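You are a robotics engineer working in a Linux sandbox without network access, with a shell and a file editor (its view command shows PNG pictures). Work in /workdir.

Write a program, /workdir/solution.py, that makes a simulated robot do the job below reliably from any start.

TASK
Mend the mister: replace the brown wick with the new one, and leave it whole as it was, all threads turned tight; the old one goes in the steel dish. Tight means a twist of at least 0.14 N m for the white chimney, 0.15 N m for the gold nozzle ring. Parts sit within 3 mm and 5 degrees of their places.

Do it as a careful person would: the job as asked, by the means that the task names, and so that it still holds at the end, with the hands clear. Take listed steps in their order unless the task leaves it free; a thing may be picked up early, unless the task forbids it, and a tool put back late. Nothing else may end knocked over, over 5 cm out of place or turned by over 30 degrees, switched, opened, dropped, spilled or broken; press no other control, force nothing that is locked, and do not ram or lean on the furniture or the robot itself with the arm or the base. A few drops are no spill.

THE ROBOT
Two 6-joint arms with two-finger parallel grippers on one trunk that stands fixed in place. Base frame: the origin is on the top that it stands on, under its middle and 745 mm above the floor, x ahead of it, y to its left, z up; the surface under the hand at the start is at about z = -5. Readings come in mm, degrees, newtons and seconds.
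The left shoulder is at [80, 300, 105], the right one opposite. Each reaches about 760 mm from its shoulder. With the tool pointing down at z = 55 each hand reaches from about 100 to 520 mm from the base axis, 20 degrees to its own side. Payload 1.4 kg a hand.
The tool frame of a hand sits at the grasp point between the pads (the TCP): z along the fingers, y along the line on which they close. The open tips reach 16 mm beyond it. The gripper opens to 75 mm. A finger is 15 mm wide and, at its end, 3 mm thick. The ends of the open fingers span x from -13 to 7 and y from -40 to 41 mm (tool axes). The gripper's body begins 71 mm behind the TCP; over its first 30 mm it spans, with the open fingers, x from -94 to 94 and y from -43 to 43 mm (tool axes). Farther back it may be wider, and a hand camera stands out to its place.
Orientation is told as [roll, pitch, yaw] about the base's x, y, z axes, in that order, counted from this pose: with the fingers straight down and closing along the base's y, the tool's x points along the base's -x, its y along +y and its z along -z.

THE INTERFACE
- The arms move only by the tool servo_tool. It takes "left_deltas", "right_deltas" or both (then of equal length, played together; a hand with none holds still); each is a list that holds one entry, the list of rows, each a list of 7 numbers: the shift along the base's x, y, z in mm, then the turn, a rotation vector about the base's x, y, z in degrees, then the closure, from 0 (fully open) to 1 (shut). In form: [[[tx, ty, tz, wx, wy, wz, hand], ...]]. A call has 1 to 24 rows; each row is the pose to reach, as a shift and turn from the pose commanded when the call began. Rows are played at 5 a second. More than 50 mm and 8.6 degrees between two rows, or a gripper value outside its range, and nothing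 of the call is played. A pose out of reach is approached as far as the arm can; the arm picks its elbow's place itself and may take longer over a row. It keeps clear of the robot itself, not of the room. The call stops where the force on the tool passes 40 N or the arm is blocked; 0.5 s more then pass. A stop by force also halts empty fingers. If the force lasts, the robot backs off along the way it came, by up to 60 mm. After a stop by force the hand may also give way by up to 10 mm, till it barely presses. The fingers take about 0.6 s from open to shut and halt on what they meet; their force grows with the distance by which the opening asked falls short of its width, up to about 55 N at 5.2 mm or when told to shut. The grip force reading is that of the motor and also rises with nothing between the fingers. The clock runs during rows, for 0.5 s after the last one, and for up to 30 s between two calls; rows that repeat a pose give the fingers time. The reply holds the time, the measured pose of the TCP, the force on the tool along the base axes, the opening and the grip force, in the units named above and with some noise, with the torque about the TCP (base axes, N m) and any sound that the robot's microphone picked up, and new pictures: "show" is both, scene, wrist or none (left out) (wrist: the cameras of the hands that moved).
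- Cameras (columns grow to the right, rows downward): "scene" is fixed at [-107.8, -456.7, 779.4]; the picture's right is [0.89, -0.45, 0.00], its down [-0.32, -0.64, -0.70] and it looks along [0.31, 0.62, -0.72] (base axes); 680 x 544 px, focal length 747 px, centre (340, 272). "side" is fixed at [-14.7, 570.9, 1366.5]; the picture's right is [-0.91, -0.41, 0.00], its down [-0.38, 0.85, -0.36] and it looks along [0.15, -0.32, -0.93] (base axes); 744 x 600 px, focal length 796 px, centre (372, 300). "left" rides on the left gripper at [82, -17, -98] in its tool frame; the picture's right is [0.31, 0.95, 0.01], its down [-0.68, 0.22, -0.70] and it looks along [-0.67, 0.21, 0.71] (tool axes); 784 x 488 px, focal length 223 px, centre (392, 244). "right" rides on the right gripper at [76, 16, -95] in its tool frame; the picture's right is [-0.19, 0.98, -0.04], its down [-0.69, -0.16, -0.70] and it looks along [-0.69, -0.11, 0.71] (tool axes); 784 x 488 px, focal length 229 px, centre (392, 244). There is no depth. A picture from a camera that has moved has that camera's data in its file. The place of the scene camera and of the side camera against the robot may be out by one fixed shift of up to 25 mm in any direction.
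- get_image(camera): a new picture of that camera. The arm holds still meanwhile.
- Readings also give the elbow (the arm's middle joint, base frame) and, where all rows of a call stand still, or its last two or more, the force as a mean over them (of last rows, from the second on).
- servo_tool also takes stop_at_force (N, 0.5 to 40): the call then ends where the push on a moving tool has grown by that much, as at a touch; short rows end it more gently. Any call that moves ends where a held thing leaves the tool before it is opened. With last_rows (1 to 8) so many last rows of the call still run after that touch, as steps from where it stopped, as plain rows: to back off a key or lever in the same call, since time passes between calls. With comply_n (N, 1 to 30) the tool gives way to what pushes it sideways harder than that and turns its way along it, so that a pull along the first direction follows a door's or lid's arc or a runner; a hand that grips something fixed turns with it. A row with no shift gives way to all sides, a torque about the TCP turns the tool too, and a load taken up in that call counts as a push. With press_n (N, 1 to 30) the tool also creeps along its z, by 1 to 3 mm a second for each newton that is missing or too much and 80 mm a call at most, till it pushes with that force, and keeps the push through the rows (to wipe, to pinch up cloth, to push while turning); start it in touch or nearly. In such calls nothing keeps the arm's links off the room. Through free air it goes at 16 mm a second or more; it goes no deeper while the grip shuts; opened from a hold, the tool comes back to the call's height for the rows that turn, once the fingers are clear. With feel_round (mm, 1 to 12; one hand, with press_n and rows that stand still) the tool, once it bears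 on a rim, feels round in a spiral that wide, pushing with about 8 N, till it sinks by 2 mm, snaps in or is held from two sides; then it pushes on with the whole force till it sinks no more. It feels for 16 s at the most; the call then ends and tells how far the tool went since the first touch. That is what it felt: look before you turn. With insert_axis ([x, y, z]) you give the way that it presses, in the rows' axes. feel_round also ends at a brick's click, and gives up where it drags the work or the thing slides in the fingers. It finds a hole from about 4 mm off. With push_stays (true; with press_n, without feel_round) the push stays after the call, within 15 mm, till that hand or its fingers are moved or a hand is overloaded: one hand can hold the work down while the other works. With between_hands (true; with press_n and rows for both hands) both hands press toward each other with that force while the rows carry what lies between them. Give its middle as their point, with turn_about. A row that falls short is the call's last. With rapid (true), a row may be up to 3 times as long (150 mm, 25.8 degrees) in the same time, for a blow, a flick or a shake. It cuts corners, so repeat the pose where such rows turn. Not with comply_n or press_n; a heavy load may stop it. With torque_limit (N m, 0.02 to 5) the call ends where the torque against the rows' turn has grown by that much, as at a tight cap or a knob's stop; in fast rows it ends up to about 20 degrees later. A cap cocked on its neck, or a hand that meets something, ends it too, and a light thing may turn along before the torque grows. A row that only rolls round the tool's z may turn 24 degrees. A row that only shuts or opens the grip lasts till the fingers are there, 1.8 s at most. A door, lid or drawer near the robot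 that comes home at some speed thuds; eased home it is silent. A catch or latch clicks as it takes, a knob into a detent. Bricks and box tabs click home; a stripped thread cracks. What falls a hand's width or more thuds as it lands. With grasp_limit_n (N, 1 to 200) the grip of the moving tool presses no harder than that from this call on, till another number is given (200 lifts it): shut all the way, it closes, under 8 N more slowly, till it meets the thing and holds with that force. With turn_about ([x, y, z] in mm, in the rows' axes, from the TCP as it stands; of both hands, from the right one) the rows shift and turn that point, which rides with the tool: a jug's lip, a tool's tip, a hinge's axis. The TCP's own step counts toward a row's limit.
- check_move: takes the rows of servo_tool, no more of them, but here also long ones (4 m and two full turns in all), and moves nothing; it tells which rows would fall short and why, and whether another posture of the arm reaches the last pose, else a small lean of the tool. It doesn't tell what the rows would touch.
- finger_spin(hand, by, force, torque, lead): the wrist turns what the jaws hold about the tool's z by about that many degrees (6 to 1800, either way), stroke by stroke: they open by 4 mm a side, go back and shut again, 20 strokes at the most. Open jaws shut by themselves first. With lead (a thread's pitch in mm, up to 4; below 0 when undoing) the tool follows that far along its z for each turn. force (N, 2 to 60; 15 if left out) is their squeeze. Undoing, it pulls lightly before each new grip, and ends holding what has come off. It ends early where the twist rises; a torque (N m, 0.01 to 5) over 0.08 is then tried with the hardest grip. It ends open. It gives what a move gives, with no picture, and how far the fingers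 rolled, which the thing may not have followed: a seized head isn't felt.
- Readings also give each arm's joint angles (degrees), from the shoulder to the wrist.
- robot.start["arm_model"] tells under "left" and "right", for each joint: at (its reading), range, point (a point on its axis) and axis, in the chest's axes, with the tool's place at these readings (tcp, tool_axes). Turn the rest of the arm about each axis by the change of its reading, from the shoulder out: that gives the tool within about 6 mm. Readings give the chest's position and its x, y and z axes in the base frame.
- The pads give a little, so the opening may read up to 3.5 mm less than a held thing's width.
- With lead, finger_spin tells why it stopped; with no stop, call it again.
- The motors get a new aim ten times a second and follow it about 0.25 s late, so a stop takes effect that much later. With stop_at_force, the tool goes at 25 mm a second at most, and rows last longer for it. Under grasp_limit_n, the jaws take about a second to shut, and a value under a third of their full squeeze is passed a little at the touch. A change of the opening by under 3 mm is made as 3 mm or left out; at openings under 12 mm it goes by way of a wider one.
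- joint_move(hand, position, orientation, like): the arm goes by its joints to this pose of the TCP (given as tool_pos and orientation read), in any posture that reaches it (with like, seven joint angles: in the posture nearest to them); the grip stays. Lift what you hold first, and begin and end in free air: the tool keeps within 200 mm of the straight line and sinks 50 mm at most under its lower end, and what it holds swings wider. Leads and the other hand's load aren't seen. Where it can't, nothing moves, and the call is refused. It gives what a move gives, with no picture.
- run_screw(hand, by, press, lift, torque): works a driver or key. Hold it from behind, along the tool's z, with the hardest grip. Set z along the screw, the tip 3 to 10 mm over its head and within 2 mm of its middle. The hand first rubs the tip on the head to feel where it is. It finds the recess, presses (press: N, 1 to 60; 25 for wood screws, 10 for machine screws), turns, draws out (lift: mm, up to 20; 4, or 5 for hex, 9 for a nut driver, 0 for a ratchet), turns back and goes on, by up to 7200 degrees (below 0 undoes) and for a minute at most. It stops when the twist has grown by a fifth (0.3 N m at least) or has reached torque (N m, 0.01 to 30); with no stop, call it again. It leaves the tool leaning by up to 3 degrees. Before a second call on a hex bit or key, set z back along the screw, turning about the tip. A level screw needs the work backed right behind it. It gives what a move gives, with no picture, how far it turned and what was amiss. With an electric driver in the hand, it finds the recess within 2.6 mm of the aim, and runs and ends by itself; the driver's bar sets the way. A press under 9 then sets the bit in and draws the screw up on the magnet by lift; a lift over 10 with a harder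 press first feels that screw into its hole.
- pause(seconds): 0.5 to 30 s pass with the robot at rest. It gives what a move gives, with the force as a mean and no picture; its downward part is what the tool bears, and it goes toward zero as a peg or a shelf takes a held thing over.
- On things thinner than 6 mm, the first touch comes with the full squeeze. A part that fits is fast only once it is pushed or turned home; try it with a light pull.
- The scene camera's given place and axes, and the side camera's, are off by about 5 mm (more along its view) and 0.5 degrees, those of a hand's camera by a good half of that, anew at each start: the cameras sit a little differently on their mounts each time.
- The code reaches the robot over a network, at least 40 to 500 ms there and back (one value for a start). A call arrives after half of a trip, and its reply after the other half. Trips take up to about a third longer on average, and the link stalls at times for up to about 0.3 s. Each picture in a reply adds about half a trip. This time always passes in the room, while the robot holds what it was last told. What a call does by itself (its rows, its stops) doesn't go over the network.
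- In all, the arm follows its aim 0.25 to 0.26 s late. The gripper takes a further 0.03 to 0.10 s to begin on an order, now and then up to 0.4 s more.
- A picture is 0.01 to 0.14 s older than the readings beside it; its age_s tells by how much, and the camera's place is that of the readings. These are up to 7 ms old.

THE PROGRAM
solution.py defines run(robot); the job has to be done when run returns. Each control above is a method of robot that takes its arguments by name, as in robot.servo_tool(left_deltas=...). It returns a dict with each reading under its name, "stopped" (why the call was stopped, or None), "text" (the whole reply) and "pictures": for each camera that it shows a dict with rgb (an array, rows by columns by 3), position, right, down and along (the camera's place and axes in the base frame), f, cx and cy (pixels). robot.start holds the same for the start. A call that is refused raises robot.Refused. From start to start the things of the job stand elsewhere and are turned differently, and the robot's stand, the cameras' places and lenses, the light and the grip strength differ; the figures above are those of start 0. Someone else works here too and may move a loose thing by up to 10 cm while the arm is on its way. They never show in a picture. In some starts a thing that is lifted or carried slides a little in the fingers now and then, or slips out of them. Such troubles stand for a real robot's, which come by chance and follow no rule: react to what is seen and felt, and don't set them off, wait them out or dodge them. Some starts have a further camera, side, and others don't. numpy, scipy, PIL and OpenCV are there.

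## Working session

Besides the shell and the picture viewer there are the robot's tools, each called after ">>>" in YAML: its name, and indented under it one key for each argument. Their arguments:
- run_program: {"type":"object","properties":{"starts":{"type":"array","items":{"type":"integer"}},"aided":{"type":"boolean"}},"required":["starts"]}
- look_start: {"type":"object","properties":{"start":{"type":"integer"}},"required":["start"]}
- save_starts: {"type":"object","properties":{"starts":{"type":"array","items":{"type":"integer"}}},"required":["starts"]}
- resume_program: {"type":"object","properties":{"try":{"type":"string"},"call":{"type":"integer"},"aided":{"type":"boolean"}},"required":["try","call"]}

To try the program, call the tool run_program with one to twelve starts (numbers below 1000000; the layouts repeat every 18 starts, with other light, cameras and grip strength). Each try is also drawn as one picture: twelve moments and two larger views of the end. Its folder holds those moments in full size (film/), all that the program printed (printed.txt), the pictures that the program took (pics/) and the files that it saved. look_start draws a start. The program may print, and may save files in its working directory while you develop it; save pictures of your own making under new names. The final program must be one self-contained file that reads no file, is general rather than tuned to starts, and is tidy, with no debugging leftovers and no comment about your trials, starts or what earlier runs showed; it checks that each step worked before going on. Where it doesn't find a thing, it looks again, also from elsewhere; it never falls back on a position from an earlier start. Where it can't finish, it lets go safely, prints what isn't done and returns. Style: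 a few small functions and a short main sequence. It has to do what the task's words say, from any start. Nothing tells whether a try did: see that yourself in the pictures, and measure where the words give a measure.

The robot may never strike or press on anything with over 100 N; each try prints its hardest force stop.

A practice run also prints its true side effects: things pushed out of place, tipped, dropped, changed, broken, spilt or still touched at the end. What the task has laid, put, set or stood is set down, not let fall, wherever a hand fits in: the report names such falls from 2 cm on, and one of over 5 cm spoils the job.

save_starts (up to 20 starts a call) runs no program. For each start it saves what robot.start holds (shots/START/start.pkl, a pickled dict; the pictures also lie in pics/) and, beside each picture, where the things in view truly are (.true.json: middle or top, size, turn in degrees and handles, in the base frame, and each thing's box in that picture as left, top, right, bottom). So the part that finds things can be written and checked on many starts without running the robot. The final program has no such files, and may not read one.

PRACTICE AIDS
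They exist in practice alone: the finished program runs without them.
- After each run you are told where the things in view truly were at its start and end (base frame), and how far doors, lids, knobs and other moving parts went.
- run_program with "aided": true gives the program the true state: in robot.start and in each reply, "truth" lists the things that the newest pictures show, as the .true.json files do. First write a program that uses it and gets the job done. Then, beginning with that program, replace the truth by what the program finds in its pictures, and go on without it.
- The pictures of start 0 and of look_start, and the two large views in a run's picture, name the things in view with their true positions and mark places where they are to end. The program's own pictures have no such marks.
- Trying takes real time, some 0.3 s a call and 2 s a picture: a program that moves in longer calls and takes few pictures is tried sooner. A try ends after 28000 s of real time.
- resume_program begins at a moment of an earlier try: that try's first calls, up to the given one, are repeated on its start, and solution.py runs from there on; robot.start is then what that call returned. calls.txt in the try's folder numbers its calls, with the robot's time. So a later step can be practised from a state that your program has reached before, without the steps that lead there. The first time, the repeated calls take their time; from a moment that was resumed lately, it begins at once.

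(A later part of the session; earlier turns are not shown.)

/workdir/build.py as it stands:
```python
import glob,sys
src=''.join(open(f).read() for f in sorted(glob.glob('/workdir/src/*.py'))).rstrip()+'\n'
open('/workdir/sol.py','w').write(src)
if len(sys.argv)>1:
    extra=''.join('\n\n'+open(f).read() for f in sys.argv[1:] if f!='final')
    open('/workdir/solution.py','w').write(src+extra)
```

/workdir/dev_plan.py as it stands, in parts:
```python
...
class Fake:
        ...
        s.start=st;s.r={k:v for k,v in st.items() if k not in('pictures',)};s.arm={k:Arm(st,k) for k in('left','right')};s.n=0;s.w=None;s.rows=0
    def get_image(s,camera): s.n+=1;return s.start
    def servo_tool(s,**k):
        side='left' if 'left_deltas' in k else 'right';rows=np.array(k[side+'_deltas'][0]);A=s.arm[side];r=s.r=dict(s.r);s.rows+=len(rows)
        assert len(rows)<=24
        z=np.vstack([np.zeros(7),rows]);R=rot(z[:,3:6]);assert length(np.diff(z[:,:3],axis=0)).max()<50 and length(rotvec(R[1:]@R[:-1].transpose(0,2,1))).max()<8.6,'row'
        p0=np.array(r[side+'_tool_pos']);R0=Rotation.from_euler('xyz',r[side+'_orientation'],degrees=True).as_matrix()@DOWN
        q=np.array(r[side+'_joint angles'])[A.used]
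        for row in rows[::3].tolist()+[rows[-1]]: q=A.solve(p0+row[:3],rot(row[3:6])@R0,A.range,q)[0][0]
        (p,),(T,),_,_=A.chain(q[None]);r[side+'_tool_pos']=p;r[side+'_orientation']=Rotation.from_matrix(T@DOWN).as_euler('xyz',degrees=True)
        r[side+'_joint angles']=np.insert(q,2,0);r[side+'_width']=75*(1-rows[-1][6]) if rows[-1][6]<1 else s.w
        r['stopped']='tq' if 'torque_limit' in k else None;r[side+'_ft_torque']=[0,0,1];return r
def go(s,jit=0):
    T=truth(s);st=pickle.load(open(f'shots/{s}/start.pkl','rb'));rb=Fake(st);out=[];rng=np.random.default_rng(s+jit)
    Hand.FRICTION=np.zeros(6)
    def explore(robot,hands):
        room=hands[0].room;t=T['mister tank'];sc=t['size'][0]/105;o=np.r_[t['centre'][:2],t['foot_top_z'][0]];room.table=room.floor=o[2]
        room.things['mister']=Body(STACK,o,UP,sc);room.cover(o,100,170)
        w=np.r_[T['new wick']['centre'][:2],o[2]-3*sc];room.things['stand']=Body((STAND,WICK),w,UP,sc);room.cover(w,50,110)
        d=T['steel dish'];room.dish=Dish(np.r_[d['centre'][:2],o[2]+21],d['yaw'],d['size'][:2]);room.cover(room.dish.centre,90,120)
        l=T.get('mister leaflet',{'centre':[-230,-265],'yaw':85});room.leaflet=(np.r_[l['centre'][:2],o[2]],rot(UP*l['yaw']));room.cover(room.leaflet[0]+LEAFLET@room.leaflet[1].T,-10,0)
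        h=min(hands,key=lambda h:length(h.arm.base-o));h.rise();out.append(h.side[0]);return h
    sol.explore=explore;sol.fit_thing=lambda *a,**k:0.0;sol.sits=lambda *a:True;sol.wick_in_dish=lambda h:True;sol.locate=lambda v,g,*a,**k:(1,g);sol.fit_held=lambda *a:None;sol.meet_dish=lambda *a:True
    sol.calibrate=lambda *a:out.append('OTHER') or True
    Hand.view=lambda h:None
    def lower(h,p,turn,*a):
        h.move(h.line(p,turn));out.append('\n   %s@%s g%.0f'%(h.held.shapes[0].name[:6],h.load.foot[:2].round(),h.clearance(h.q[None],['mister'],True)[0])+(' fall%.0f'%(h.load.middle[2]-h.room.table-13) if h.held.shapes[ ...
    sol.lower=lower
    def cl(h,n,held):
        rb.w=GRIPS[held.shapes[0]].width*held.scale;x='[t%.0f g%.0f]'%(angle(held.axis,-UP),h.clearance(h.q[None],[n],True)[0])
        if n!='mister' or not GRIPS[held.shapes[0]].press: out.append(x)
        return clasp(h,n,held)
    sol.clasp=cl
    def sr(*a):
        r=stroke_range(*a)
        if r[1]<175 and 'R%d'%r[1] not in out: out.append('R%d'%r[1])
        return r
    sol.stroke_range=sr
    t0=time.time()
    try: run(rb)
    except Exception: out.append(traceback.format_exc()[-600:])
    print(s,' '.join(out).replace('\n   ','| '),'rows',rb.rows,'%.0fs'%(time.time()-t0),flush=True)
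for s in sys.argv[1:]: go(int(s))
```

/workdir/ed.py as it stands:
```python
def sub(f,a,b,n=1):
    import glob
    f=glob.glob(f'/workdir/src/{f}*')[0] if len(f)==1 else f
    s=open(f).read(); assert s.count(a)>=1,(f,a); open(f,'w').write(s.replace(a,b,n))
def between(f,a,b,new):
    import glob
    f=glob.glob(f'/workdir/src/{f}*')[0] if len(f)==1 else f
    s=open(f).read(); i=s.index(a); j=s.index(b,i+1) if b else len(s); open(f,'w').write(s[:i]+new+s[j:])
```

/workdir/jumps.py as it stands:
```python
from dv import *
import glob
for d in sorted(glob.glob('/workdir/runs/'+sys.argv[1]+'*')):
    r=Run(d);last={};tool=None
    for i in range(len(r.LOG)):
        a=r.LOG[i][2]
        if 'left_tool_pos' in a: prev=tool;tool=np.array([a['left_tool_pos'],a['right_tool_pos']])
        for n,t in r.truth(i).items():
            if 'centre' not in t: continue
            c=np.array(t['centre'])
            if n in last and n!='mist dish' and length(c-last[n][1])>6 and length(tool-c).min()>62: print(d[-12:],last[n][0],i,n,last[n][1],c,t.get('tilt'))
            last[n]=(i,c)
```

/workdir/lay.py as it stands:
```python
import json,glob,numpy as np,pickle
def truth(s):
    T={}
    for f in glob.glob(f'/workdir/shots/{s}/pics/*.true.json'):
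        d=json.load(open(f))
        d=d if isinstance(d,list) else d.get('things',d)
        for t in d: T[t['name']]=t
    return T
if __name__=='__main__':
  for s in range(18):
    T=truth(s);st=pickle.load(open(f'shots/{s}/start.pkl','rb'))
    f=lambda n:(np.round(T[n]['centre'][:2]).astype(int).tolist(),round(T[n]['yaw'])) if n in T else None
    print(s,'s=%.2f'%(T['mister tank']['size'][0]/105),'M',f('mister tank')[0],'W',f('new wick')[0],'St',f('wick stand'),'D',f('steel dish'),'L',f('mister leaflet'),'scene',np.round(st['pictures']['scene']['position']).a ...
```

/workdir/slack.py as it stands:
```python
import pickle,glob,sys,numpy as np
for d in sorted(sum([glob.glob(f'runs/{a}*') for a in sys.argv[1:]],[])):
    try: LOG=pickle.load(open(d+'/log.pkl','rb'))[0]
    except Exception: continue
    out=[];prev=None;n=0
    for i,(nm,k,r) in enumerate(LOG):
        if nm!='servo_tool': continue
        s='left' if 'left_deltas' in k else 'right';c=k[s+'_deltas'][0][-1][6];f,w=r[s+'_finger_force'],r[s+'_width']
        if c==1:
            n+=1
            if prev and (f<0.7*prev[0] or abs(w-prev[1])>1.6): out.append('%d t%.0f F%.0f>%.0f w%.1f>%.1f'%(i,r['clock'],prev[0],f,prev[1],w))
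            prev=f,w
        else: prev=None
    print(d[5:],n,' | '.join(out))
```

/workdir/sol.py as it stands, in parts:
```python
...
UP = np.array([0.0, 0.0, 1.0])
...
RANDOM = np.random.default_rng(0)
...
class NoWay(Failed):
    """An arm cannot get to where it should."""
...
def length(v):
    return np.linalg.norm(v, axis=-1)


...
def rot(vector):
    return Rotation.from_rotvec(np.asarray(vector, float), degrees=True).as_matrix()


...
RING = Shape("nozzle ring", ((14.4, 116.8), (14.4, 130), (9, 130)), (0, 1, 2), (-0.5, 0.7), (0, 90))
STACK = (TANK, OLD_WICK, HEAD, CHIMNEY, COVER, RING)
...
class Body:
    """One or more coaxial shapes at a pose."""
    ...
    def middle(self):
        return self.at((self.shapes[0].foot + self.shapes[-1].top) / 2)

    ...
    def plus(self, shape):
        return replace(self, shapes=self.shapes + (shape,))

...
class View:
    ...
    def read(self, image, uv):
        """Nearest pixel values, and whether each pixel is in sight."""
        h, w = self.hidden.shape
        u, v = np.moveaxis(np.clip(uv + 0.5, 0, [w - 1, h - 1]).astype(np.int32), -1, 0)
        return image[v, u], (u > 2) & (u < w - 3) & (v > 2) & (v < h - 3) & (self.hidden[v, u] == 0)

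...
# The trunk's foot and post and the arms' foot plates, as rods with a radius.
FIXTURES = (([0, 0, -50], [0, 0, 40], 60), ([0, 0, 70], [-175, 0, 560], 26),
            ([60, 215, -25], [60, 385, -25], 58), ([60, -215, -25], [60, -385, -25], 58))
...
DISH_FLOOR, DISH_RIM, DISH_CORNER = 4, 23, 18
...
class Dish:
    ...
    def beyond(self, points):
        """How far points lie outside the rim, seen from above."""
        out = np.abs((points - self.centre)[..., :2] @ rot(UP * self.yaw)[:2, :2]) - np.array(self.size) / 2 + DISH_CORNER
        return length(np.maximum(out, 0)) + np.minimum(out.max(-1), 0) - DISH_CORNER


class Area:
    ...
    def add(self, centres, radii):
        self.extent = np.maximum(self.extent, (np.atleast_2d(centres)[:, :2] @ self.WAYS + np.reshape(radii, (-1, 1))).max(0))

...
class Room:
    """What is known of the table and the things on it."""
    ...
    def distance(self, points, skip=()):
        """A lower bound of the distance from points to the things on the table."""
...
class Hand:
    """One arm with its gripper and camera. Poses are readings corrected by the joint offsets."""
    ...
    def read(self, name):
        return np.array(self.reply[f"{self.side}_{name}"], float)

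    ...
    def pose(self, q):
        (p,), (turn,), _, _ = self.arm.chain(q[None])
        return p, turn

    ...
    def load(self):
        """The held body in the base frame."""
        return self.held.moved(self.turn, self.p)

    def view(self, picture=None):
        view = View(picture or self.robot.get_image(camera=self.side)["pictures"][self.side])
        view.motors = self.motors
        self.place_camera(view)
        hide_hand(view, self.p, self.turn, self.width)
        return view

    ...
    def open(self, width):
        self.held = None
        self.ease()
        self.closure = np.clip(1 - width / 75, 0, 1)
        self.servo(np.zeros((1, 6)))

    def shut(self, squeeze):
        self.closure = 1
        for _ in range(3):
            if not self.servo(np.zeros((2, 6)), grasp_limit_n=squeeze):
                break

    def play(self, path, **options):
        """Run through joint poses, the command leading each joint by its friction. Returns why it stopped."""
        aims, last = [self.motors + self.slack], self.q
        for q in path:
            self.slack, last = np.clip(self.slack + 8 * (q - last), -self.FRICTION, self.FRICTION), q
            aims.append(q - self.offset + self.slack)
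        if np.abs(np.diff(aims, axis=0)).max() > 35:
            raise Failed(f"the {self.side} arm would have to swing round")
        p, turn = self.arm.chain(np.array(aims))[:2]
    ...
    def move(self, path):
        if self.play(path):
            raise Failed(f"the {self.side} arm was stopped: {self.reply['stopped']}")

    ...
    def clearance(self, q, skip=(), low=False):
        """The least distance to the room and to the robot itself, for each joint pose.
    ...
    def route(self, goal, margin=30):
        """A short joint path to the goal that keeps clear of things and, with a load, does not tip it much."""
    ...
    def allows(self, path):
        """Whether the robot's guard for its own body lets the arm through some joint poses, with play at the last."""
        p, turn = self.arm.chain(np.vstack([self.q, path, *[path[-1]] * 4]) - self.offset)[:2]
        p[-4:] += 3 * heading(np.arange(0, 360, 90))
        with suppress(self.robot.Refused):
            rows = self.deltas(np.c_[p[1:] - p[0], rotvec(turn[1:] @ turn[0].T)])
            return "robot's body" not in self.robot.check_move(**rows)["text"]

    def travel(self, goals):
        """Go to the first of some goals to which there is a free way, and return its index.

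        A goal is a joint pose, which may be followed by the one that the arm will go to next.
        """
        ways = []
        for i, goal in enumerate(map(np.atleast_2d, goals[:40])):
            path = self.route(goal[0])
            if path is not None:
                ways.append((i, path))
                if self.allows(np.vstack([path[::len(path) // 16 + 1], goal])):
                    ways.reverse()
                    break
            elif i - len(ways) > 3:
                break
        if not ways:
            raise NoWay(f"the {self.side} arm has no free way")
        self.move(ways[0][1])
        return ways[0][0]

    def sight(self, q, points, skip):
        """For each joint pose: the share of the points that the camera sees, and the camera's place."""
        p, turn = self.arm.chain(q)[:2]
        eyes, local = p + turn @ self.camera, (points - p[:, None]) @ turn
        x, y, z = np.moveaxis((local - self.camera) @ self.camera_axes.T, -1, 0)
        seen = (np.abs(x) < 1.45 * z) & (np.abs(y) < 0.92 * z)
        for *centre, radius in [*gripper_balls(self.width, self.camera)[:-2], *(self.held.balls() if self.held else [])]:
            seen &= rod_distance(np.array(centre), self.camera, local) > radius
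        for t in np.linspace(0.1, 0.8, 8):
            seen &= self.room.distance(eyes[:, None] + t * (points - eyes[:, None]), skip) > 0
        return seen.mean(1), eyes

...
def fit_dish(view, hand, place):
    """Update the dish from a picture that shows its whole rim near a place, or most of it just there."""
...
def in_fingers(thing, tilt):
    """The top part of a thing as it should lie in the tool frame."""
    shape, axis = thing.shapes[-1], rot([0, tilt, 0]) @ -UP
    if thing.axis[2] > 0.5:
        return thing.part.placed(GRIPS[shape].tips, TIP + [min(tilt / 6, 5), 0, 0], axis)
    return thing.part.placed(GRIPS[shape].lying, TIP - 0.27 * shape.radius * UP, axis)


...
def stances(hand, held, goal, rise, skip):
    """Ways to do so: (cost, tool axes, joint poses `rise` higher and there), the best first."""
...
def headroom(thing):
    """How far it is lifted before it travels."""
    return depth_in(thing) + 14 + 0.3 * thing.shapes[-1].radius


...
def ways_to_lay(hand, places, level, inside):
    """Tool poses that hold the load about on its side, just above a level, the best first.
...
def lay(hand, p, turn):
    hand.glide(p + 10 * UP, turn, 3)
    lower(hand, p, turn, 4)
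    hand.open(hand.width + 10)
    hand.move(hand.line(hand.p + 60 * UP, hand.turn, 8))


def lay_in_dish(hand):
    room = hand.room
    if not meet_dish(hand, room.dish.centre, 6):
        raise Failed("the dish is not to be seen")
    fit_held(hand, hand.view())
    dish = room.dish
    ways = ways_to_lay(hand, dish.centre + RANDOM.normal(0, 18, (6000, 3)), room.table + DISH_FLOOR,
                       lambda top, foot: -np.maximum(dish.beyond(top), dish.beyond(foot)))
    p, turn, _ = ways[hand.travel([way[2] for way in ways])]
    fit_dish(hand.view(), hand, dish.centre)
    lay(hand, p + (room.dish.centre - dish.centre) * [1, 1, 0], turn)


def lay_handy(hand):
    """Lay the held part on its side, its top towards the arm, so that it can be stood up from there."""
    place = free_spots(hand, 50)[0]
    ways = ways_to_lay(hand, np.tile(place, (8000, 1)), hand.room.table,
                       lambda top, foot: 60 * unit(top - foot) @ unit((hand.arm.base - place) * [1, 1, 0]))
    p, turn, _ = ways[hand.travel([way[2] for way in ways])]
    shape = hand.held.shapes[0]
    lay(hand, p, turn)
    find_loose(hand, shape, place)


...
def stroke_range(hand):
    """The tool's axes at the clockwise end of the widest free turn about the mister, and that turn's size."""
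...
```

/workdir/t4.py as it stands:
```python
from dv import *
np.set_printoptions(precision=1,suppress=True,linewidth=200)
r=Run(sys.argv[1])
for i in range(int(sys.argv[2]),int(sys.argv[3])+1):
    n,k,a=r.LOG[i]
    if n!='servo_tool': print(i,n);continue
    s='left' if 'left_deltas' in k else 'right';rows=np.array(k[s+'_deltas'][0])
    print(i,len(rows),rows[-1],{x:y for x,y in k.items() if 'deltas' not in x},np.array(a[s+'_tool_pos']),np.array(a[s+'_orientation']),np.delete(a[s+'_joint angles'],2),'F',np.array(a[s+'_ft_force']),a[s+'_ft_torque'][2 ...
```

```bash
cd /workdir && cp -r src src_v3; for d in runs/025*; do echo "== $d allowsFalse $(grep -c 'allows' $d/dbg.txt) meet $(grep -c 'would meet' $d/dbg.txt) short $(grep -c 'out of reach' $d/dbg.txt) aims $(grep ' aim ' $d/dbg.txt | awk '{printf "%s ",$4}') $(grep wick_in_dish $d/dbg.txt | cut -c12-100)"; done; grep -B14 -A16 SLIP runs/025_start49/dbg.txt | sed 's/  */ /g' | cut -c1-170; python3 slack.py 025 2>&1 | tail -12 | cut -c1-200; python3 slack.py 023 2>&1 | tail | cut -c1-200; python3 jumps.py 025 | cut -c1-200 | tail -12
```

```text
== runs/025_start44 allowsFalse 8 meet 31 short 32 aims 0.0 0.0 0.0 0.7 0.0 0.0     wick_in_dish True [(0.46, -27)] T[206. 528.   5.] t90 y103.0
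== runs/025_start46 allowsFalse 2 meet 0 short 0 aims 0.0 0.0 0.0 0.0 0.0     wick_in_dish True [(0.43, -23)] T[ 20. 523.   8.] t90 y-79.0
== runs/025_start48 allowsFalse 0 meet 0 short 0 aims 0.0 0.0 0.0 0.0 0.0     wick_in_dish True [(0.42, -42)] T[152. 567.   7.] t90 y-138.0
== runs/025_start49 allowsFalse 0 meet 0 short 1 aims 0.0 0.0 0.0 0.0 0.0 0.0     wick_in_dish True [(0.39, -27)] T[163. 479.   5.] t90 y-140.0
== runs/025_start50 allowsFalse 0 meet 0 short 0 aims 0.0 0.0 0.0 0.0 0.0     wick_in_dish True [(0.49, -46), (0.42, -33)] T[160. 152.   2.] t90 y16.0
== runs/025_start53 allowsFalse 1 meet 0 short 0 aims 0.0 0.0 0.0 0.0 0.0     wick_in_dish True [(0.39, -50)] T[ 189. -474.    3.] t90 y0.0
== runs/025_start62 allowsFalse 1 meet 6 short 6 aims 0.0 1.2 0.0 0.0 0.0 0.0     wick_in_dish True [(0.4, -43)] T[201. 490.   5.] t90 y113.0
 357 646 fit_held mist head [0.9, 0.96] tool [-0. 0.2 8.7] ax [0.2 0. ] world [168.6 83.4 109.8] T[179. 78. 108.] t1 y-40.0
 357 646 fit_thing mister r0 0.84 moved 2.0 at [168.5 88.2 29.9] T[180. 83. 27.] t0 y-53.0
 360 649 fit_held mist head [0.9, 0.87] tool [-0.1 0.3 8.8] ax [ 0.4 -0.1] world [168.5 88.3 99.4] T[179. 83. 98.] t1 y-40.0
 360 649 fit_thing mister r0 0.86 moved 0.5 at [168.9 88.3 29.6] T[180. 83. 27.] t0 y-53.0
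 373 665 lower 19.2(0.9)+1 17.5(1.6)+0 15.1(0.7)+0 13.0(0.4)-1 10.5(0.7)+2 7.1(1.1)+1 3.4(0.5)-0 -0.1(0.8)+0 -1.0(0.6)+2 -1.8(0.7)+11 -1.0(0.6)+2
 378 670 sits mist head True [0.79, 0.92] off [1. 1.8 1. ] lean 2.3
 378 670 put_back chimney ==========
 382 675 fit_thing chimney r0 0.81 moved 7.9 at [306.8 -75.7 41.4] T[315. -83. 36.] t0 y-129.0
 388 683 reach_for q [57. 39. 70. 59. 89. -3.] tilt 12 gap 56
 389 683 fit_thing chimney r0 0.88 moved 1.7 at [306.8 -75.7 39.7] T[315. -83. 36.] t0 y-129.0
 392 688 clasp True F[-1.8 3.8 -0.1] Tz-0.01 w38.0 miss [ 3. -0.2 -0.2]
 393 690 pull_off True 
 393 690 aim 0.0
 395 692 ! stopped in row 6 (left hand): the held thing left the tool; the commanded pose is now the measured one | 
 395 692 find_dropped SLIP chimney at [252.7 -23. 114. ]
 400 698 loose_fits n3 at [244. -40. 8.] 0.80 [268. -50. 39.] t1 w30 | T[280. -59. 36.] t0 y-166.0
 400 698 loose_fits n3 at [290. -52. 8.] 0.80 [268. -50. 39.] t1 w30 | T[280. -59. 36.] t0 y-166.0
 403 727 loose_fits n8 at [268. -50. 39.] 0.89 [269. -52. 41.] t1 w33 | T[280. -59. 36.] t0 y-166.0
 406 735 meet_part True [271. -52. 41.] t0 w0 T[280. -59. 36.] t0 y-166.0
 410 742 fit_thing chimney r0 0.89 moved 2.7 at [269.1 -50.4 41. ] T[280. -59. 36.] t0 y-166.0
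 412 745 ! None | left hand out of reach, approached as far as the arm can: row 1 (row 1: joint 4 at its end (1 is at the shoulder); short by 6.0 mm and 1.0 degrees)
 415 749 reach_for q [56. 42. 66. 72. 90. 26.] tilt 0 gap 32
 416 749 fit_thing chimney r0 0.81 moved 3.0 at [271.4 -52.2 40.4] T[280. -59. 36.] t0 y-166.0
 423 757 clasp True F[ 1.3 -2.7 -0.2] Tz0.01 w38.0 miss [-0.1 -0.7 -0.2]
 424 759 pull_off True 
 424 759 aim 0.0
 427 763 fit_held chimney [0.94, 0.94] tool [-0.7 0.2 -3.2] ax [-0.7 0.8] world [168.5 85.8 146.9] T[179. 80. 145.] t0 y164.0
 427 763 fit_thing mister r0 0.82 moved 1.0 at [168.1 88.1 30.1] T[180. 83. 27.] t0 y-53.0
 429 766 fit_held chimney [0.94, 0.95] tool [-0.8 0.3 -3.1] ax [-0.9 0.9] world [168.1 88.5 135.4] T[179. 83. 134.] t1 y164.0
 429 766 fit_thing mister r0 0.84 moved 0.5 at [167.8 87.7 29.9] T[180. 83. 27.] t0 y-53.0
 442 783 lower 33.0(2.1)+0 31.4(0.4)+0 29.9(0.7)-0 27.6(0.7)+0 24.3(0.4)+0 19.3(0.6)+0 10.6(1.3)+0 4.6(0.9)+1 1.5(1.1)+0 0.2(0.7)+4 -0.2(0.8)+14 0.7(1.0)+3
025_start44 304 405 t717 F35>15 w8.8>9.2 | 426 t744 F14>7 w9.1>9.4 | 434 t754 F7>4 w9.4>9.5
025_start46 288 
025_start48 280 
025_start49 292 395 t692 F56>38 w38.0>0.0
025_start50 284 
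025_start53 300 
025_start62 326 
023_start34 309 
023_start39 296 
023_start40 297 
023_start44 110 
023_start51 286 
023_start60 299 
/025_start44 404 405 new wick [-39. -88.  40.] [-40. -89.  83.] 1
/025_start46 249 250 wooden cover [264.  16.  40.] [239. -57.  40.] 0
/025_start49 394 395 white chimney [315. -83.  59.] [280. -58.  37.] 1
/025_start62 402 403 black mist head [346. 298.   8.] [296. 300.   8.] 0
```

```bash
cd /workdir && for s in 44 62; do echo == $s; sed 's/out of reach, approached as far as the arm can//; s/the arm would meet the robot.s//; s/head pan.*//; s/  */ /g' runs/025_start$s/dbg.txt | grep -B2 -A2 "allows\| body;" | awk '/ body;/{match($0,/short by [0-9.]+/); printf "[%s %s]", $1, substr($0,RSTART+9,RLENGTH-9); next} {print}' | cut -c1-330 | head -40; done
```

```text
== 44
 337 635 fit_offsets 5 0.70 off [-0.9 0.3 2.1 2.4 1.6 0.2] at [102.2 80.5 25.2] s 1.040 misfit 2.4 T[111. 82. 28.] t0 y-130.0 s 1.057
 341 645 fit_offsets 6 0.90 off [-0.9 0.2 2.5 2.2 1.7 0. ] at [102.5 80.1 23.9] s 1.040 misfit 2.4 T[111. 82. 28.] t0 y-130.0 s 1.057
 343 647 allows False [121. -25. 137. 39. 100. 18.]
 344 647 allows False [123. -23. 136. 41. 106. 29.]
 345 647 allows False [114. -25. 138. 38. 82. -14.]
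 346 647 allows False [111. -24. 137. 40. 76. -25.]
[348 7.0] 349 661 fit_thing stand r0 0.95 moved 4.3 at [-37.5 -86.6 46.3] T[-39. -88. 39.] t0 y15.0
[350 11.0][351 12.0][352 11.0][353 11.0][354 12.0][355 12.0][356 13.0][357 13.0][358 12.0][359 14.0][360 13.0][361 14.0] 361 672 reach_for q [110. -22. 120. 57. 111. 32.] tilt 30 gap 21
 362 672 fit_thing stand r0 0.96 moved 0.7 at [-38.1 -86.3 46.3] T[-39. -88. 39.] t0 y15.0
[363 15.0][364 14.0][365 15.0][366 14.0][367 15.0][368 14.0] 369 678 fit_thing stand r0 0.97 moved 0.0 at [-38.1 -86.3 46.3] T[-39. -88. 39.] t0 y15.0
[370 14.0][371 14.0][372 14.0][373 14.0][374 15.0][375 14.0] 376 684 fit_thing stand r0 0.96 moved 0.1 at [-38.2 -86.2 46.2] T[-39. -88. 39.] t0 y15.0
[377 14.0][378 14.0][379 14.0][380 14.0][381 15.0][382 13.0] 383 693 clasp False F[ 0.9 -0.9 -1. ] Tz-0.03 w0.0 miss [72.8 59.2 33. ]
 387 697 allows False [121. -24. 136. 39. 100. 18.]
 388 697 allows False [119. -25. 137. 38. 94. 8.]
 389 697 allows False [123. -22. 135. 41. 106. 30.]
 390 697 allows False [116. -25. 137. 37. 88. -3.]
 393 700 fit_thing stand r0 0.93 moved 1.9 at [-38.2 -88. 46.8] T[-39. -88. 39.] t0 y15.0
 397 706 reach_for q [125. -21. 133. 45. 110. 41.] tilt 30 gap 12
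== 62
 280 530 fit_held old wick [1.0, 1.0] tool [17.1 0.5 33. ] ax [-29.4 0. ] world [246.2 368.6 136.9] T[243. 367. 139.] t14 y-59.0
 285 547 fit_dish True at [208.5 472.5 21.3]: 0.51 [211.5 496.5 21.3] 45 [138 102] T[211. 494. 7.] t0 y-133.0
[286 12.0][287 7.0][288 7.0][289 6.0][290 6.0][291 7.0] 297 562 lower 13.2(1.4)-0 10.4(0.3)+0 10.6(0.3)+1 10.6(0.3)+0 10.6(0.3)+1 10.6(0.3)+1
 302 570 wick_in_dish True [(0.4, -43)] T[201. 490. 5.] t90 y113.0
--
 323 613 fit_offsets 5 0.84 off [-0.9 0.3 1. 3.6 1.6 0.4] at [102.9 79.4 30. ] s 1.039 misfit 1.4 T[111. 82. 28.] t0 y-130.0 s 1.057
 326 617 fit_offsets 6 0.80 off [-0.9 0.1 1.5 3.4 1.5 0.7] at [102.2 78.9 29.1] s 1.040 misfit 1.6 T[111. 82. 28.] t0 y-130.0 s 1.057
 328 619 allows False [123. -26. 136. 41. 101. 20.]
 332 627 fit_thing stand r0 0.92 moved 5.1 at [-37.4 -89.4 46.6] T[-39. -88. 39.] t0 y15.0
 334 629 reach_for q [124. -23. 133. 44. 106. 30.] tilt 30 gap 14
```

```bash
cd /workdir && awk '$1>=236 && $1<=262' runs/025_start46/dbg.txt | sed 's/  */ /g' | cut -c1-150; grep -n "cover" runs/025_start46/dbg.txt | sed 's/  */ /g' | cut -c1-130 | head -12; echo; awk '$1>=396 && $1<=415' runs/025_start62/dbg.txt | sed 's/  */ /g' | cut -c1-150; python3 t4.py 025_start46 248 251 | cut -c1-150; python3 t4.py 025_start62 401 404 | cut -c1-150; python3 jumps.py 023 | cut -c1-150
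```

```text
 238 446 fit_held chimney [0.81, 0.83] tool [ 0.6 0.2 -11.2] ax [0.8 0.3] world [135. 44.8 76.1] T[129. 46. 76.] t1 y173.0
 245 455 lower 5.6(1.5)+0 2.5(0.6)+0 0.6(1.0)+1 -0.6(0.9)+10 -0.3(1.0)+7 0.3(0.4)+2
 247 459 take_off mist head ==========
 251 463 fit_thing mister r0 0.78 moved 1.3 at [174.5 154.3 32.6] T[167. 156. 32.] t0 y-57.0
 253 465 reach_for q [ 50. -10. 121. 68. 90. 10.] tilt 0 gap 50
 254 465 fit_thing mister r0 0.76 moved 0.5 at [174.5 153.9 32.3] T[167. 156. 32.] t0 y-57.0
 258 472 clasp True F[ 0.6 -1.8 0.4] Tz0.05 w27.6 miss [0.4 0.1 0.4]
 259 474 pull_off True 
 259 474 set_down 
 262 478 fit_held mist head [0.95, 0.86] tool [-0.2 0.1 8.2] ax [ 0. -0.2] world [270.9 117.3 43.9] T[263. 119. 44.] t1 y-27.0
40: 123 261 take_off cover ==========
47: 141 293 fit_held cover [0.26, 0.78] tool [22. 0.1 45.9] ax [-24.7 -0. ] world [266.5 21.2 62.7] T[259. 23. 62.] t0 y-65.0
160: 513 814 put_back cover ==========
161: 517 818 fit_thing cover r0 0.08 moved None at [272.7 12.5 40.5] T[239. -57. 40.] t0 y-65.0
162: 517 818 find_again cover
163: 520 820 fit_thing cover r20 0.20 moved None at [272.7 12.5 40.5] T[239. -57. 40.] t0 y-65.0
164: 520 820 fit_thing cover r130 0.86 moved 77.4 at [244.3 -59.5 41.5] T[239. -57. 40.] t0 y-65.0
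165: 523 823 fit_thing cover r0 0.82 moved 1.1 at [244.2 -60.6 41.8] T[239. -57. 40.] t0 y-65.0
167: 525 824 fit_thing cover r0 0.83 moved 1.9 at [245.9 -59.6 41.5] T[239. -57. 40.] t0 y-65.0
173: 534 839 fit_held cover [0.85, 0.85] tool [18.8 0.2 39.8] ax [-30.2 -0. ] world [176.3 155. 209.1] T[167. 156. 209.] t1 y-29.0
174: 541 848 fit_held cover [0.81, 0.83] tool [18.7 0.2 39.9] ax [-30.3 -0. ] world [172.5 153.5 191.2] T[163. 154. 191.] t1 y-30.
176: 572 886 sits cover True [0.87, 0.8] off [ 0.9 -0.3 -1.2] lean 0.6

 399 710 sits new wick True [0.87, 0.89] off [0.5 0. 0.3] lean 1.2
 399 710 put_back mist head ==========
 404 721 fit_thing mist head r0 0.05 moved None at [346.9 299.5 7.8] T[296. 300. 8.] t0 y-46.0
 404 721 find_again mist head
 407 725 fit_thing mist head r20 0.00 moved None at [346.9 299.5 7.8] T[296. 300. 8.] t0 y-46.0
 407 725 fit_thing mist head r130 0.93 moved 50.7 at [296.2 300.9 9.2] T[296. 300. 8.] t0 y-46.0
 410 730 fit_thing mist head r0 0.95 moved 1.0 at [295.6 300.9 8.4] T[296. 300. 8.] t0 y-46.0
 413 733 reach_for q [-10. 3. 127. 51. 90. 60.] tilt 0 gap 31
 414 733 fit_thing mist head r0 0.95 moved 0.8 at [296.2 301. 7.9] T[296. 300. 8.] t0 y-46.0
248 1 [0.  0.  0.  0.  0.  0.  0.3] {} [133.4  56.3 122.9] [  0.    2.6 -70.3] [72.7  8.1 96.9 77.6 89.9  2.4] F [ 2.2 -1.7 -0.8] -0.03 54.0 
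249 check_move
250 8 [ 36.4 100.6   0.3  -1.3  -0.2  30.    0.3] {} [170.6 159.5 123.5] [  0.    2.1 -40.6] [ 49.4  -9.1 113.7  77.4  89.7   8.7] F [ 0.8 -2.4  1.4] 
251 get_image
401 check_move
402 24 [189.2 178.2  65.8   5.7  -3.3 138.2   0.3] {} [296.1 359.2 154.1] [  5.4   5.5 134.1] [-28.8  -6.9 105.8  84.9  83.2 104.8] F [-1.7  0.1 -1.8]
403 19 [  50.1  -61.1 -103.7    4.6   -7.9 -116.5    0.3] {} [347.2 298.7  50.3] [-0.9  0.6 16.6] [ -2.5  15.1 104.8  60.5  89.   14.1] F [-1.7  0.3  
404 get_image
/023_start40 395 396 gold nozzle ring [276. -74.   5.] [223. -46.   5.] 0
```

```bash
cd /workdir && cat jumps.py; for r in 015 016 018 019 020 021 022; do python3 jumps.py $r | grep " 0$" | cut -c1-120; done; awk '$1>=380 && $1<=402' runs/023_start40/dbg.txt | sed 's/  */ /g' | cut -c1-130;  python3 t4.py 023_start40 393 397 | cut -c1-130; grep -h "fit_thing.*r130" runs/0*/dbg.txt | grep -v None | sed 's/  */ /g' | cut -c1-120
```

```text
from dv import *
import glob
for d in sorted(glob.glob('/workdir/runs/'+sys.argv[1]+'*')):
    r=Run(d);last={};tool=None
    for i in range(len(r.LOG)):
        a=r.LOG[i][2]
        if 'left_tool_pos' in a: prev=tool;tool=np.array([a['left_tool_pos'],a['right_tool_pos']])
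        for n,t in r.truth(i).items():
            if 'centre' not in t: continue
            c=np.array(t['centre'])
            if n in last and n!='mist dish' and length(c-last[n][1])>6 and length(tool-c).min()>62: print(d[-12:],last[n][0],i,n,last[n][1],c,t.get('tilt'))
            last[n]=(i,c)
s/015_start0 434 435 wooden cover [266. 277.  54.] [328.  26.  32.] 0
/018_start14 226 227 black mist head [ 223. -111.  104.] [ 132. -118.    5.] 0
/019_start23 498 499 gold nozzle ring [147. -12.   7.] [170. -70.   7.] 0
/019_start28 217 218 white chimney [170. 312.  42.] [180. 310.  42.] 0
s/020_start0 123 124 wooden cover [181.  41. 193.] [277. 196.  32.] 0
/020_start13 288 289 new wick [145. -57.  80.] [170.  13.  30.] 0
s/020_start2 349 350 black mist head [484. 156.  31.] [374. 143.  59.] 0
/021_start31 485 486 wooden cover [209. -60. 130.] [265. -40.  34.] 0
/021_start33 269 270 brown wick [150.  80. 106.] [231. 134.  25.] 0
/021_start33 409 410 steel dish [279. 474.   3.] [288. 471.   1.] 0
/021_start33 541 542 wooden cover [293. 190.  29.] [317. 192.  29.] 0
/021_start34 547 548 wooden cover [218.  -1.  67.] [181. -12.  35.] 0
/021_start34 568 569 wooden cover [179. -13.  68.] [186.  12.  35.] 0
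 386 738 lower 21.7(0.7)-1 19.5(0.2)+1 16.7(1.9)+1 13.4(1.2)+0 10.5(0.6)+1 5.3(1.2)+1 2.8(1.7)+1 0.3(1.6)+7 1.4(2.3)-0
 390 743 sits mist head True [0.85, 0.91] off [1.4 0.2 1.2] lean 1.2
 390 743 put_back chimney ==========
 393 747 fit_thing chimney r0 0.91 moved 1.1 at [269.8 -1.1 41.7] T[274. -1. 40.] t0 y166.0
 397 753 reach_for q [ 58. 31. 84. 64. 90. -23.] tilt 0 gap 38
 398 753 fit_thing chimney r0 0.94 moved 1.7 at [268.2 -0.6 41.3] T[274. -1. 40.] t0 y166.0
 400 756 clasp True F[0.5 1.1 3.4] Tz-0.01 w39.8 miss [ 0.8 -1. -0.1]
 401 758 pull_off True 
 401 758 aim 0.0
393 get_image
394 2 [ 0.5 -5.   1.2 -0.2  0.1 -0.5  0.1] {} [271.    5.  112.8] [-1.  -1.9 80.9] [ 58.   29.7  69.5  78.6  90.2 -22.9] F [1.5 3.
395 2 [ 0.5  1.8  0.9  0.3 -0.2  0.1  0.1] {} [272.3   6.9 114.7] [-1.2 -2.4 81. ] [ 58.1  29.7  69.   78.6  90.2 -22.9] F [ 0.5  
396 6 [  1.3   0.9 -74.2  -0.4  -0.3   1.2   0.1] {} [273.9   5.3  41.7] [-1.2 -2.2 81.3] [ 57.8  30.6  84.4  62.5  90.3 -23.5] F 
397 2 [-3.   0.5 -1.4 -0.3  0.2  0.4  0.1] {} [271.3   6.6  39.3] [-1.2 -2.  81.8] [ 58.3  30.9  84.4  62.4  90.3 -23.5] F [-0.8 -
 507 867 fit_thing nozzle ring r130 0.81 moved 66.1 at [172.3 -77.1 4.3] T[170. -70. 7.] t0 y-30.0
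 520 820 fit_thing cover r130 0.86 moved 77.4 at [244.3 -59.5 41.5] T[239. -57. 40.] t0 y-65.0
 407 725 fit_thing mist head r130 0.93 moved 50.7 at [296.2 300.9 9.2] T[296. 300. 8.] t0 y-46.0Traceback (most recent call last):
  File "/workdir/jumps.py", line 4, in <module>
    r=Run(d);last={};tool=None
  File "/workdir/dv.py", line 14, in __init__
    s.dir=run if '/' in run else glob.glob(f'/workdir/runs/{run}*')[0];s.LOG,F=pickle.load(open(s.dir+'/log.pkl','rb'));s.FITS=unplain(F)
                                                                                           ~~~~^^^^^^^^^^^^^^^^^^^^^^^
FileNotFoundError: [Errno 2] No such file or directory: '/workdir/runs/015_start1/log.pkl'
Traceback (most recent call last):
  File "/workdir/jumps.py", line 4, in <module>
    r=Run(d);last={};tool=None
  File "/workdir/dv.py", line 14, in __init__
    s.dir=run if '/' in run else glob.glob(f'/workdir/runs/{run}*')[0];s.LOG,F=pickle.load(open(s.dir+'/log.pkl','rb'));s.FITS=unplain(F)
                                                                                           ~~~~^^^^^^^^^^^^^^^^^^^^^^^
FileNotFoundError: [Errno 2] No such file or directory: '/workdir/runs/022_start39/log.pkl'
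```

```bash
cd /workdir && cat > /tmp/e3.py <<'E'
import sys; sys.path.insert(0,'/workdir')
from ed import *
between('e','    def travel(','    def sight(','''    def first_way(self, goals):
        """The index of the first goal with a free way, if possible one that the guard allows, and that way."""
        barred = []
        for i, goal in enumerate(map(np.atleast_2d, goals[:40])):
            path = self.route(goal[0])
            if path is None:
                if i - len(barred) > 3:
                    break
            elif self.allows(np.vstack([path[::len(path) // 18 + 1], goal])):
                return i, path
            else:
                barred.append((i, path))
        if not barred:
            raise NoWay(f"the {self.side} arm has no free way")
        return barred[0]

    def travel(self, goals):
        """Go to the first of some goals that can be reached, and return its index.

        A goal is a joint pose, which may be followed by the one that the arm is to take next.
        """
        for _ in range(4):
            i, path = self.first_way(goals)
            self.move(path)
            if length(self.p - self.pose(path[-1])[0]) < 30:
                return i
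        raise NoWay(f"the {self.side} arm does not get through")

''')
sub('d','[-175, 0, 560], 26)','[-175, 0, 560], 31)')
between('g','    dish = room.dish\n    ways = ways_to_lay','def lay_handy(','''    for _ in range(3):
        dish = room.dish
        ways = ways_to_lay(hand, dish.centre + RANDOM.normal(0, 18, (6000, 3)), room.table + DISH_FLOOR,
                           lambda top, foot: -np.maximum(dish.beyond(top), dish.beyond(foot)))
        p, turn, _ = ways[hand.travel([way[2] for way in ways])]
        fit_dish(hand.view(), hand, dish.centre)
        if length(room.dish.centre - dish.centre) < 14:
            break
    lay(hand, p + room.dish.centre - dish.centre, turn)


''')
s=open('/workdir/dev_plan.py').read()
s=s.replace("    def get_image(","    def check_move(s,**k): assert len(list(k.values())[0][0])<=24;return {'text':''}\n    def get_image(")
s=s.replace("sol.meet_dish=lambda *a:True","sol.meet_dish=sol.fit_dish=lambda *a:True")
s=s.replace("Hand.view=lambda h:None","Hand.view=lambda h:type('V',(),{'eye':h.p+h.turn@h.camera})")
s=s.replace("r['stopped']='tq' if 'torque_limit' in k else None","s.k=getattr(s,'k',0)+('torque_limit' in k);r['stopped']='tq' if 'torque_limit' in k and (k['torque_limit']>.2 or s.k>=8) else None;s.k*=not r['stopped']")
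s=s.replace("else ''));return 0","else ''));return -14 if a==(14,) else 0")
s=s.replace("    Hand.FRICTION=","""    if jit:
        T.setdefault('mister leaflet',{'centre':[-230,-265,0],'yaw':85});import copy;T0=copy.deepcopy(T)
        while True:
            T=copy.deepcopy(T0);m=(-1)**jit
            for n in ('mister tank','new wick','steel dish','mister leaflet'):
                T[n]['centre']=(np.array(T[n]['centre'],float)+rng.uniform(-35,35,3)*[1,1,0])*[1,m,1];y=T[n]['yaw']+rng.uniform(-10,10);T[n]['yaw']=y if m>0 else 180-y
            r=Room();l=T['mister leaflet'];r.leaflet=(l['centre']*[1,1,0],rot(UP*l['yaw']));a,b,c=(T[n]['centre']*[1,1,0]+5*UP for n in('mister tank','new wick','steel dish'))
            if r.distance(a)>70 and r.distance(b)>38 and r.distance(c)>55 and length(a-b)>135 and min(length(c-a),length(c-b))>170: break
        out.append('%s %s %s'%(a[:2].round(),b[:2].round(),c[:2].round()))
    Hand.FRICTION=""")
s=s.replace("    print(s,' '.join(out).replace('\\n   ','| '),'rows',rb.rows,'%.0fs'%(time.time()-t0),flush=True)","    import re;o=' '.join(out);print(s,jit,out[0],'OTHER'*('OTHER' in o),'min g',min(map(int,re.findall(r' g(-?\\d+)',o)),default=None),*re.findall(r'R\\d+|fall\\d+',o),'n',len(out),o[o.index('File'):] if 'File' in o else '','%.0fs'%(time.time()-t0),flush=True)")
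s=s.replace("for s in sys.argv[1:]: go(int(s))","for s in sys.argv[1:]: go(*map(int,s.split(':')))").replace("default_rng(s+jit)","default_rng(s+100*jit)")
open('/workdir/dev_plan.py','w').write(s)
E
python3 /tmp/e3.py && python3 build.py && export OMP_NUM_THREADS=1 && (timeout 560 python3 dev_plan.py $(for i in 0 1 2 3 4 5 6 7 8; do echo $i:1; done) > p1.txt 2>&1 & timeout 560 python3 dev_plan.py $(for i in 9 10 11 12 13 14 15 16 17; do echo $i:1; done) > p2.txt 2>&1; wait; cat p1.txt p2.txt | cut -c1-300)
```

```text
0 1 [202. -52.] [164. 119.] [ 302. -476.]  min g 15 fall10 n 21  11s
1 1 [ 326. -304.] [ -36. -228.] [ 607. -276.]  min g 18 fall14 n 21  13s
2 1 [ 369. -139.] [ 236. -181.] [763. -67.]  min g 19 fall16 n 21  11s
3 1 [ 189. -138.] [176. 222.] [ 185. -438.] OTHER min g 16 fall11 n 22  13s
4 1 [164.  36.] [204. 192.] [ 194. -423.] OTHER min g 12 fall10 n 22  11s
5 1 [ 385. -275.] [ 155. -146.] [ 743. -165.]  min g 14 fall12 n 21  13s
6 1 [167. -35.] [  4. 129.] [ 220. -379.] OTHER min g 14 fall10 n 22  12s
7 1 [ 359. -328.] [ 136. -136.] [ 624. -339.]  min g 17 fall15 n 21  12s
8 1 [137. -90.] [-57. 118.] [ 207. -502.] OTHER min g 19 fall14 n 22  13s
9 1 [ 186. -166.] [74. 96.] [ 236. -412.]  min g 4 fall9 n 21  13s
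10 1 [ 197. -156.] [98. 77.] [  -1. -503.]  min g 6 fall10 n 21  20s
11 1 [ 212. -181.] [  -1. -127.] [ 606. -184.]  min g 14 fall13 n 21  12s
12 1 [118. -99.] [ 59. 102.] [ 155. -569.] OTHER min g 9 fall8 n 22  12s
13 1 [188. -79.] [136.  60.] [ 137. -473.]  min g 17 fall11 n 21  13s
14 1 [236. 136.] [152. 474.] [ 184. -103.]  min g 8 fall8 n 21  14s
15 1 [162. -84.] [ 92. 122.] [ 260. -470.]  min g 14 fall9 n 21  12s
16 1 [ 194. -157.] [ 76. 103.] [ 149. -483.]  min g 11 fall12 n 21  13s
17 1 [196.  68.] [  53. -105.] [170. 463.] OTHER min g 17 fall11 n 22  15s
```

```bash
cd /workdir && export OMP_NUM_THREADS=1 && (timeout 570 python3 dev_plan.py $(for j in 2 3; do for i in $(seq 0 17); do echo $i:$j; done; done) > p1.txt 2>&1 & timeout 570 python3 dev_plan.py $(for j in 4 6; do for i in $(seq 0 17); do echo $i:$j; done; done) > p2.txt 2>&1; wait; cat p1.txt p2.txt | wc -l; cat p1.txt p2.txt | grep -v "fall1\?[0-9] n 2[12] " | cut -c1-300)
```

```text
74
The mister is not mended: the cover does not sit.
11 2 [193. 219.] [ 18. 118.] [639. 159.]  min g 13 R75 fall15 n 34  23s
The mister is not mended: the cover could not be taken off.
11 3 [ 197. -228.] [  16. -108.] [ 593. -137.] OTHER min g 37 R90 n 5  2s
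```

```bash
cd /workdir && cat > t26.py <<'E'
import pickle
from sol import *
st=pickle.load(open('shots/11/start.pkl','rb'))
class R: start=st
room=Room();room.floor=-5;room.air.add(np.zeros(3),2000)
l,r=[Hand(R,s,room) for s in('left','right')];l.other,r.other=r,l;l.width=60
for d in (130,140,150,160,170,190,220,300,400,450,500,550,600):
    m=room.things['mister']=Body(STACK[:-1],l.arm.base+[d,0,-5],UP,1.12);o=[]
    for t in (-10,0,10,18,25,32,40,50):
        w=stances(l,in_fingers(m,t),m,headroom(m),['mister']);o.append('%d:%s'%(t,'%d/%.0f'%(len(w),w[0][0]) if w else '-'))
    room.things['mister']=m.plus(RING)
    try: l.allows=lambda p:True;s=stroke_range(l)[1]
    except Failed: s=0
    print(d,*o,'stroke',s)
E
python3 t26.py; python3 - <<'E'
import sys; sys.path.insert(0,'/workdir')
from lay import truth
import numpy as np
print([int(min(np.hypot(truth(s)['mister tank']['centre'][0]-60,truth(s)['mister tank']['centre'][1]-y) for y in(300,-300))) for s in range(18)])
E
```

```text
130 -10:- 0:- 10:- 18:5/7 25:7/5 32:6/4 40:6/4 50:2/8 stroke 60
140 -10:- 0:- 10:1/12 18:9/5 25:10/4 32:8/3 40:8/3 50:4/6 stroke 85
150 -10:- 0:- 10:9/7 18:11/5 25:13/3 32:11/2 40:10/3 50:6/5 stroke 175
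160 -10:- 0:- 10:11/6 18:13/4 25:13/2 32:12/2 40:10/2 50:6/3 stroke 175
170 -10:- 0:- 10:13/5 18:15/3 25:15/2 32:15/1 40:10/1 50:8/2 stroke 175
190 -10:2/10 0:- 10:15/5 18:15/2 25:15/1 32:15/0 40:14/1 50:10/1 stroke 175
220 -10:8/8 0:25/7 10:19/4 18:17/1 25:17/0 32:17/0 40:15/0 50:15/1 stroke 175
300 -10:10/6 0:25/6 10:23/3 18:21/1 25:19/0 32:19/0 40:19/0 50:17/0 stroke 175
400 -10:8/7 0:10/8 10:21/5 18:19/2 25:17/0 32:17/0 40:17/0 50:17/0 stroke 0
450 -10:4/8 0:- 10:5/7 18:15/4 25:15/2 32:15/0 40:15/0 50:15/0 stroke 0
500 -10:- 0:- 10:- 18:- 25:11/6 32:7/5 40:13/0 50:15/0 stroke 0
550 -10:- 0:- 10:- 18:- 25:- 32:- 40:5/6 50:11/0 stroke 0
600 -10:- 0:- 10:- 18:- 25:- 32:- 40:- 50:5/2 stroke 0
[281, 235, 310, 201, 263, 320, 273, 290, 225, 178, 180, 165, 240, 245, 247, 239, 184, 278]
```

```bash
cd /workdir && cat > t27.py <<'E'
import sys;a=sys.argv[1:];sys.argv=sys.argv[:1]
from dev_plan import *
fw=Hand.first_way;n=[0]
def f(h,goals):
    try: return fw(h,goals)
    except NoWay:
        n[0]+=1
        if n[0]<4:
            print(h.side,[x.name for x in traceback.extract_stack()[-5:-2]],len(goals),'here',h.clearance(h.q[None]).round(),[ (h.clearance(np.atleast_2d(g)[:1]).round(),np.atleast_2d(g)[0].round()) for g in goals[:2]],'leaf',h.room.distance(h.room.things['mister'].origin+5*UP,h.room.things).round(),{k:v.middle[:2].round() for k,v in h.room.things.items()})
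        raise
Hand.first_way=f
for s in a: n[0]=0;go(*map(int,s.split(':')))
E
python3 t27.py 11:2 11:3 | cut -c1-420;  python3 - <<'E'
import sys; sys.path.insert(0,'/workdir')
from lay import truth
from sol import *
o=[]
for s in range(17):
    T=truth(s);r=Room();l=T['mister leaflet'];r.leaflet=(np.array(l['centre'])*[1,1,0],rot(UP*l['yaw']));u,n,z=(np.array(T['mister tank']['centre'])*[1,1,0]-r.leaflet[0])@r.leaflet[1];o.append((int(u),int(-n-96)))
print(o)
E
```

```text
left ['put_back', 'put_on', 'aim'] 0 here [77.] [] leaf 78.0 {'nozzle ring': array([255., 120.]), 'mister': array([193., 219.]), 'stand': array([ 18., 118.])}
left ['put_back', 'put_on', 'aim'] 0 here [65.] [] leaf 78.0 {'nozzle ring': array([255., 120.]), 'mister': array([193., 219.]), 'stand': array([ 18., 118.])}
left ['put_back', 'put_on', 'aim'] 0 here [64.] [] leaf 78.0 {'nozzle ring': array([255., 120.]), 'mister': array([193., 219.]), 'stand': array([ 18., 118.])}
The mister is not mended: the cover does not sit.
11 2 [193. 219.] [ 18. 118.] [639. 159.]  min g 13 R75 fall14 n 34  24s
right ['take_off', 'take', 'reach_for'] 0 here [26.] [] leaf 82.0 {'stand': array([  16., -108.]), 'mister': array([ 197., -228.]), 'nozzle ring': array([ 255., -105.])}
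right ['take_off', 'take', 'reach_for'] 0 here [26.] [] leaf 82.0 {'stand': array([  16., -108.]), 'mister': array([ 197., -228.]), 'nozzle ring': array([ 255., -105.])}
left ['take_off', 'take', 'reach_for'] 0 here [45.] [] leaf 82.0 {'stand': array([  16., -108.]), 'mister': array([ 197., -228.]), 'nozzle ring': array([ 255., -105.])}
The mister is not mended: the cover could not be taken off.
11 3 [ 197. -228.] [  16. -108.] [ 593. -137.] OTHER min g 37 R90 n 5  2s
[(127, 233), (-131, 257), (147, 214), (7, 132), (203, 217), (115, 250), (145, 189), (-46, 310), (22, 119), (72, 201), (-23, 148), (162, 208), (162, 191), (195, 143), (-135, 137), (96, 272), (11, 197)]
```

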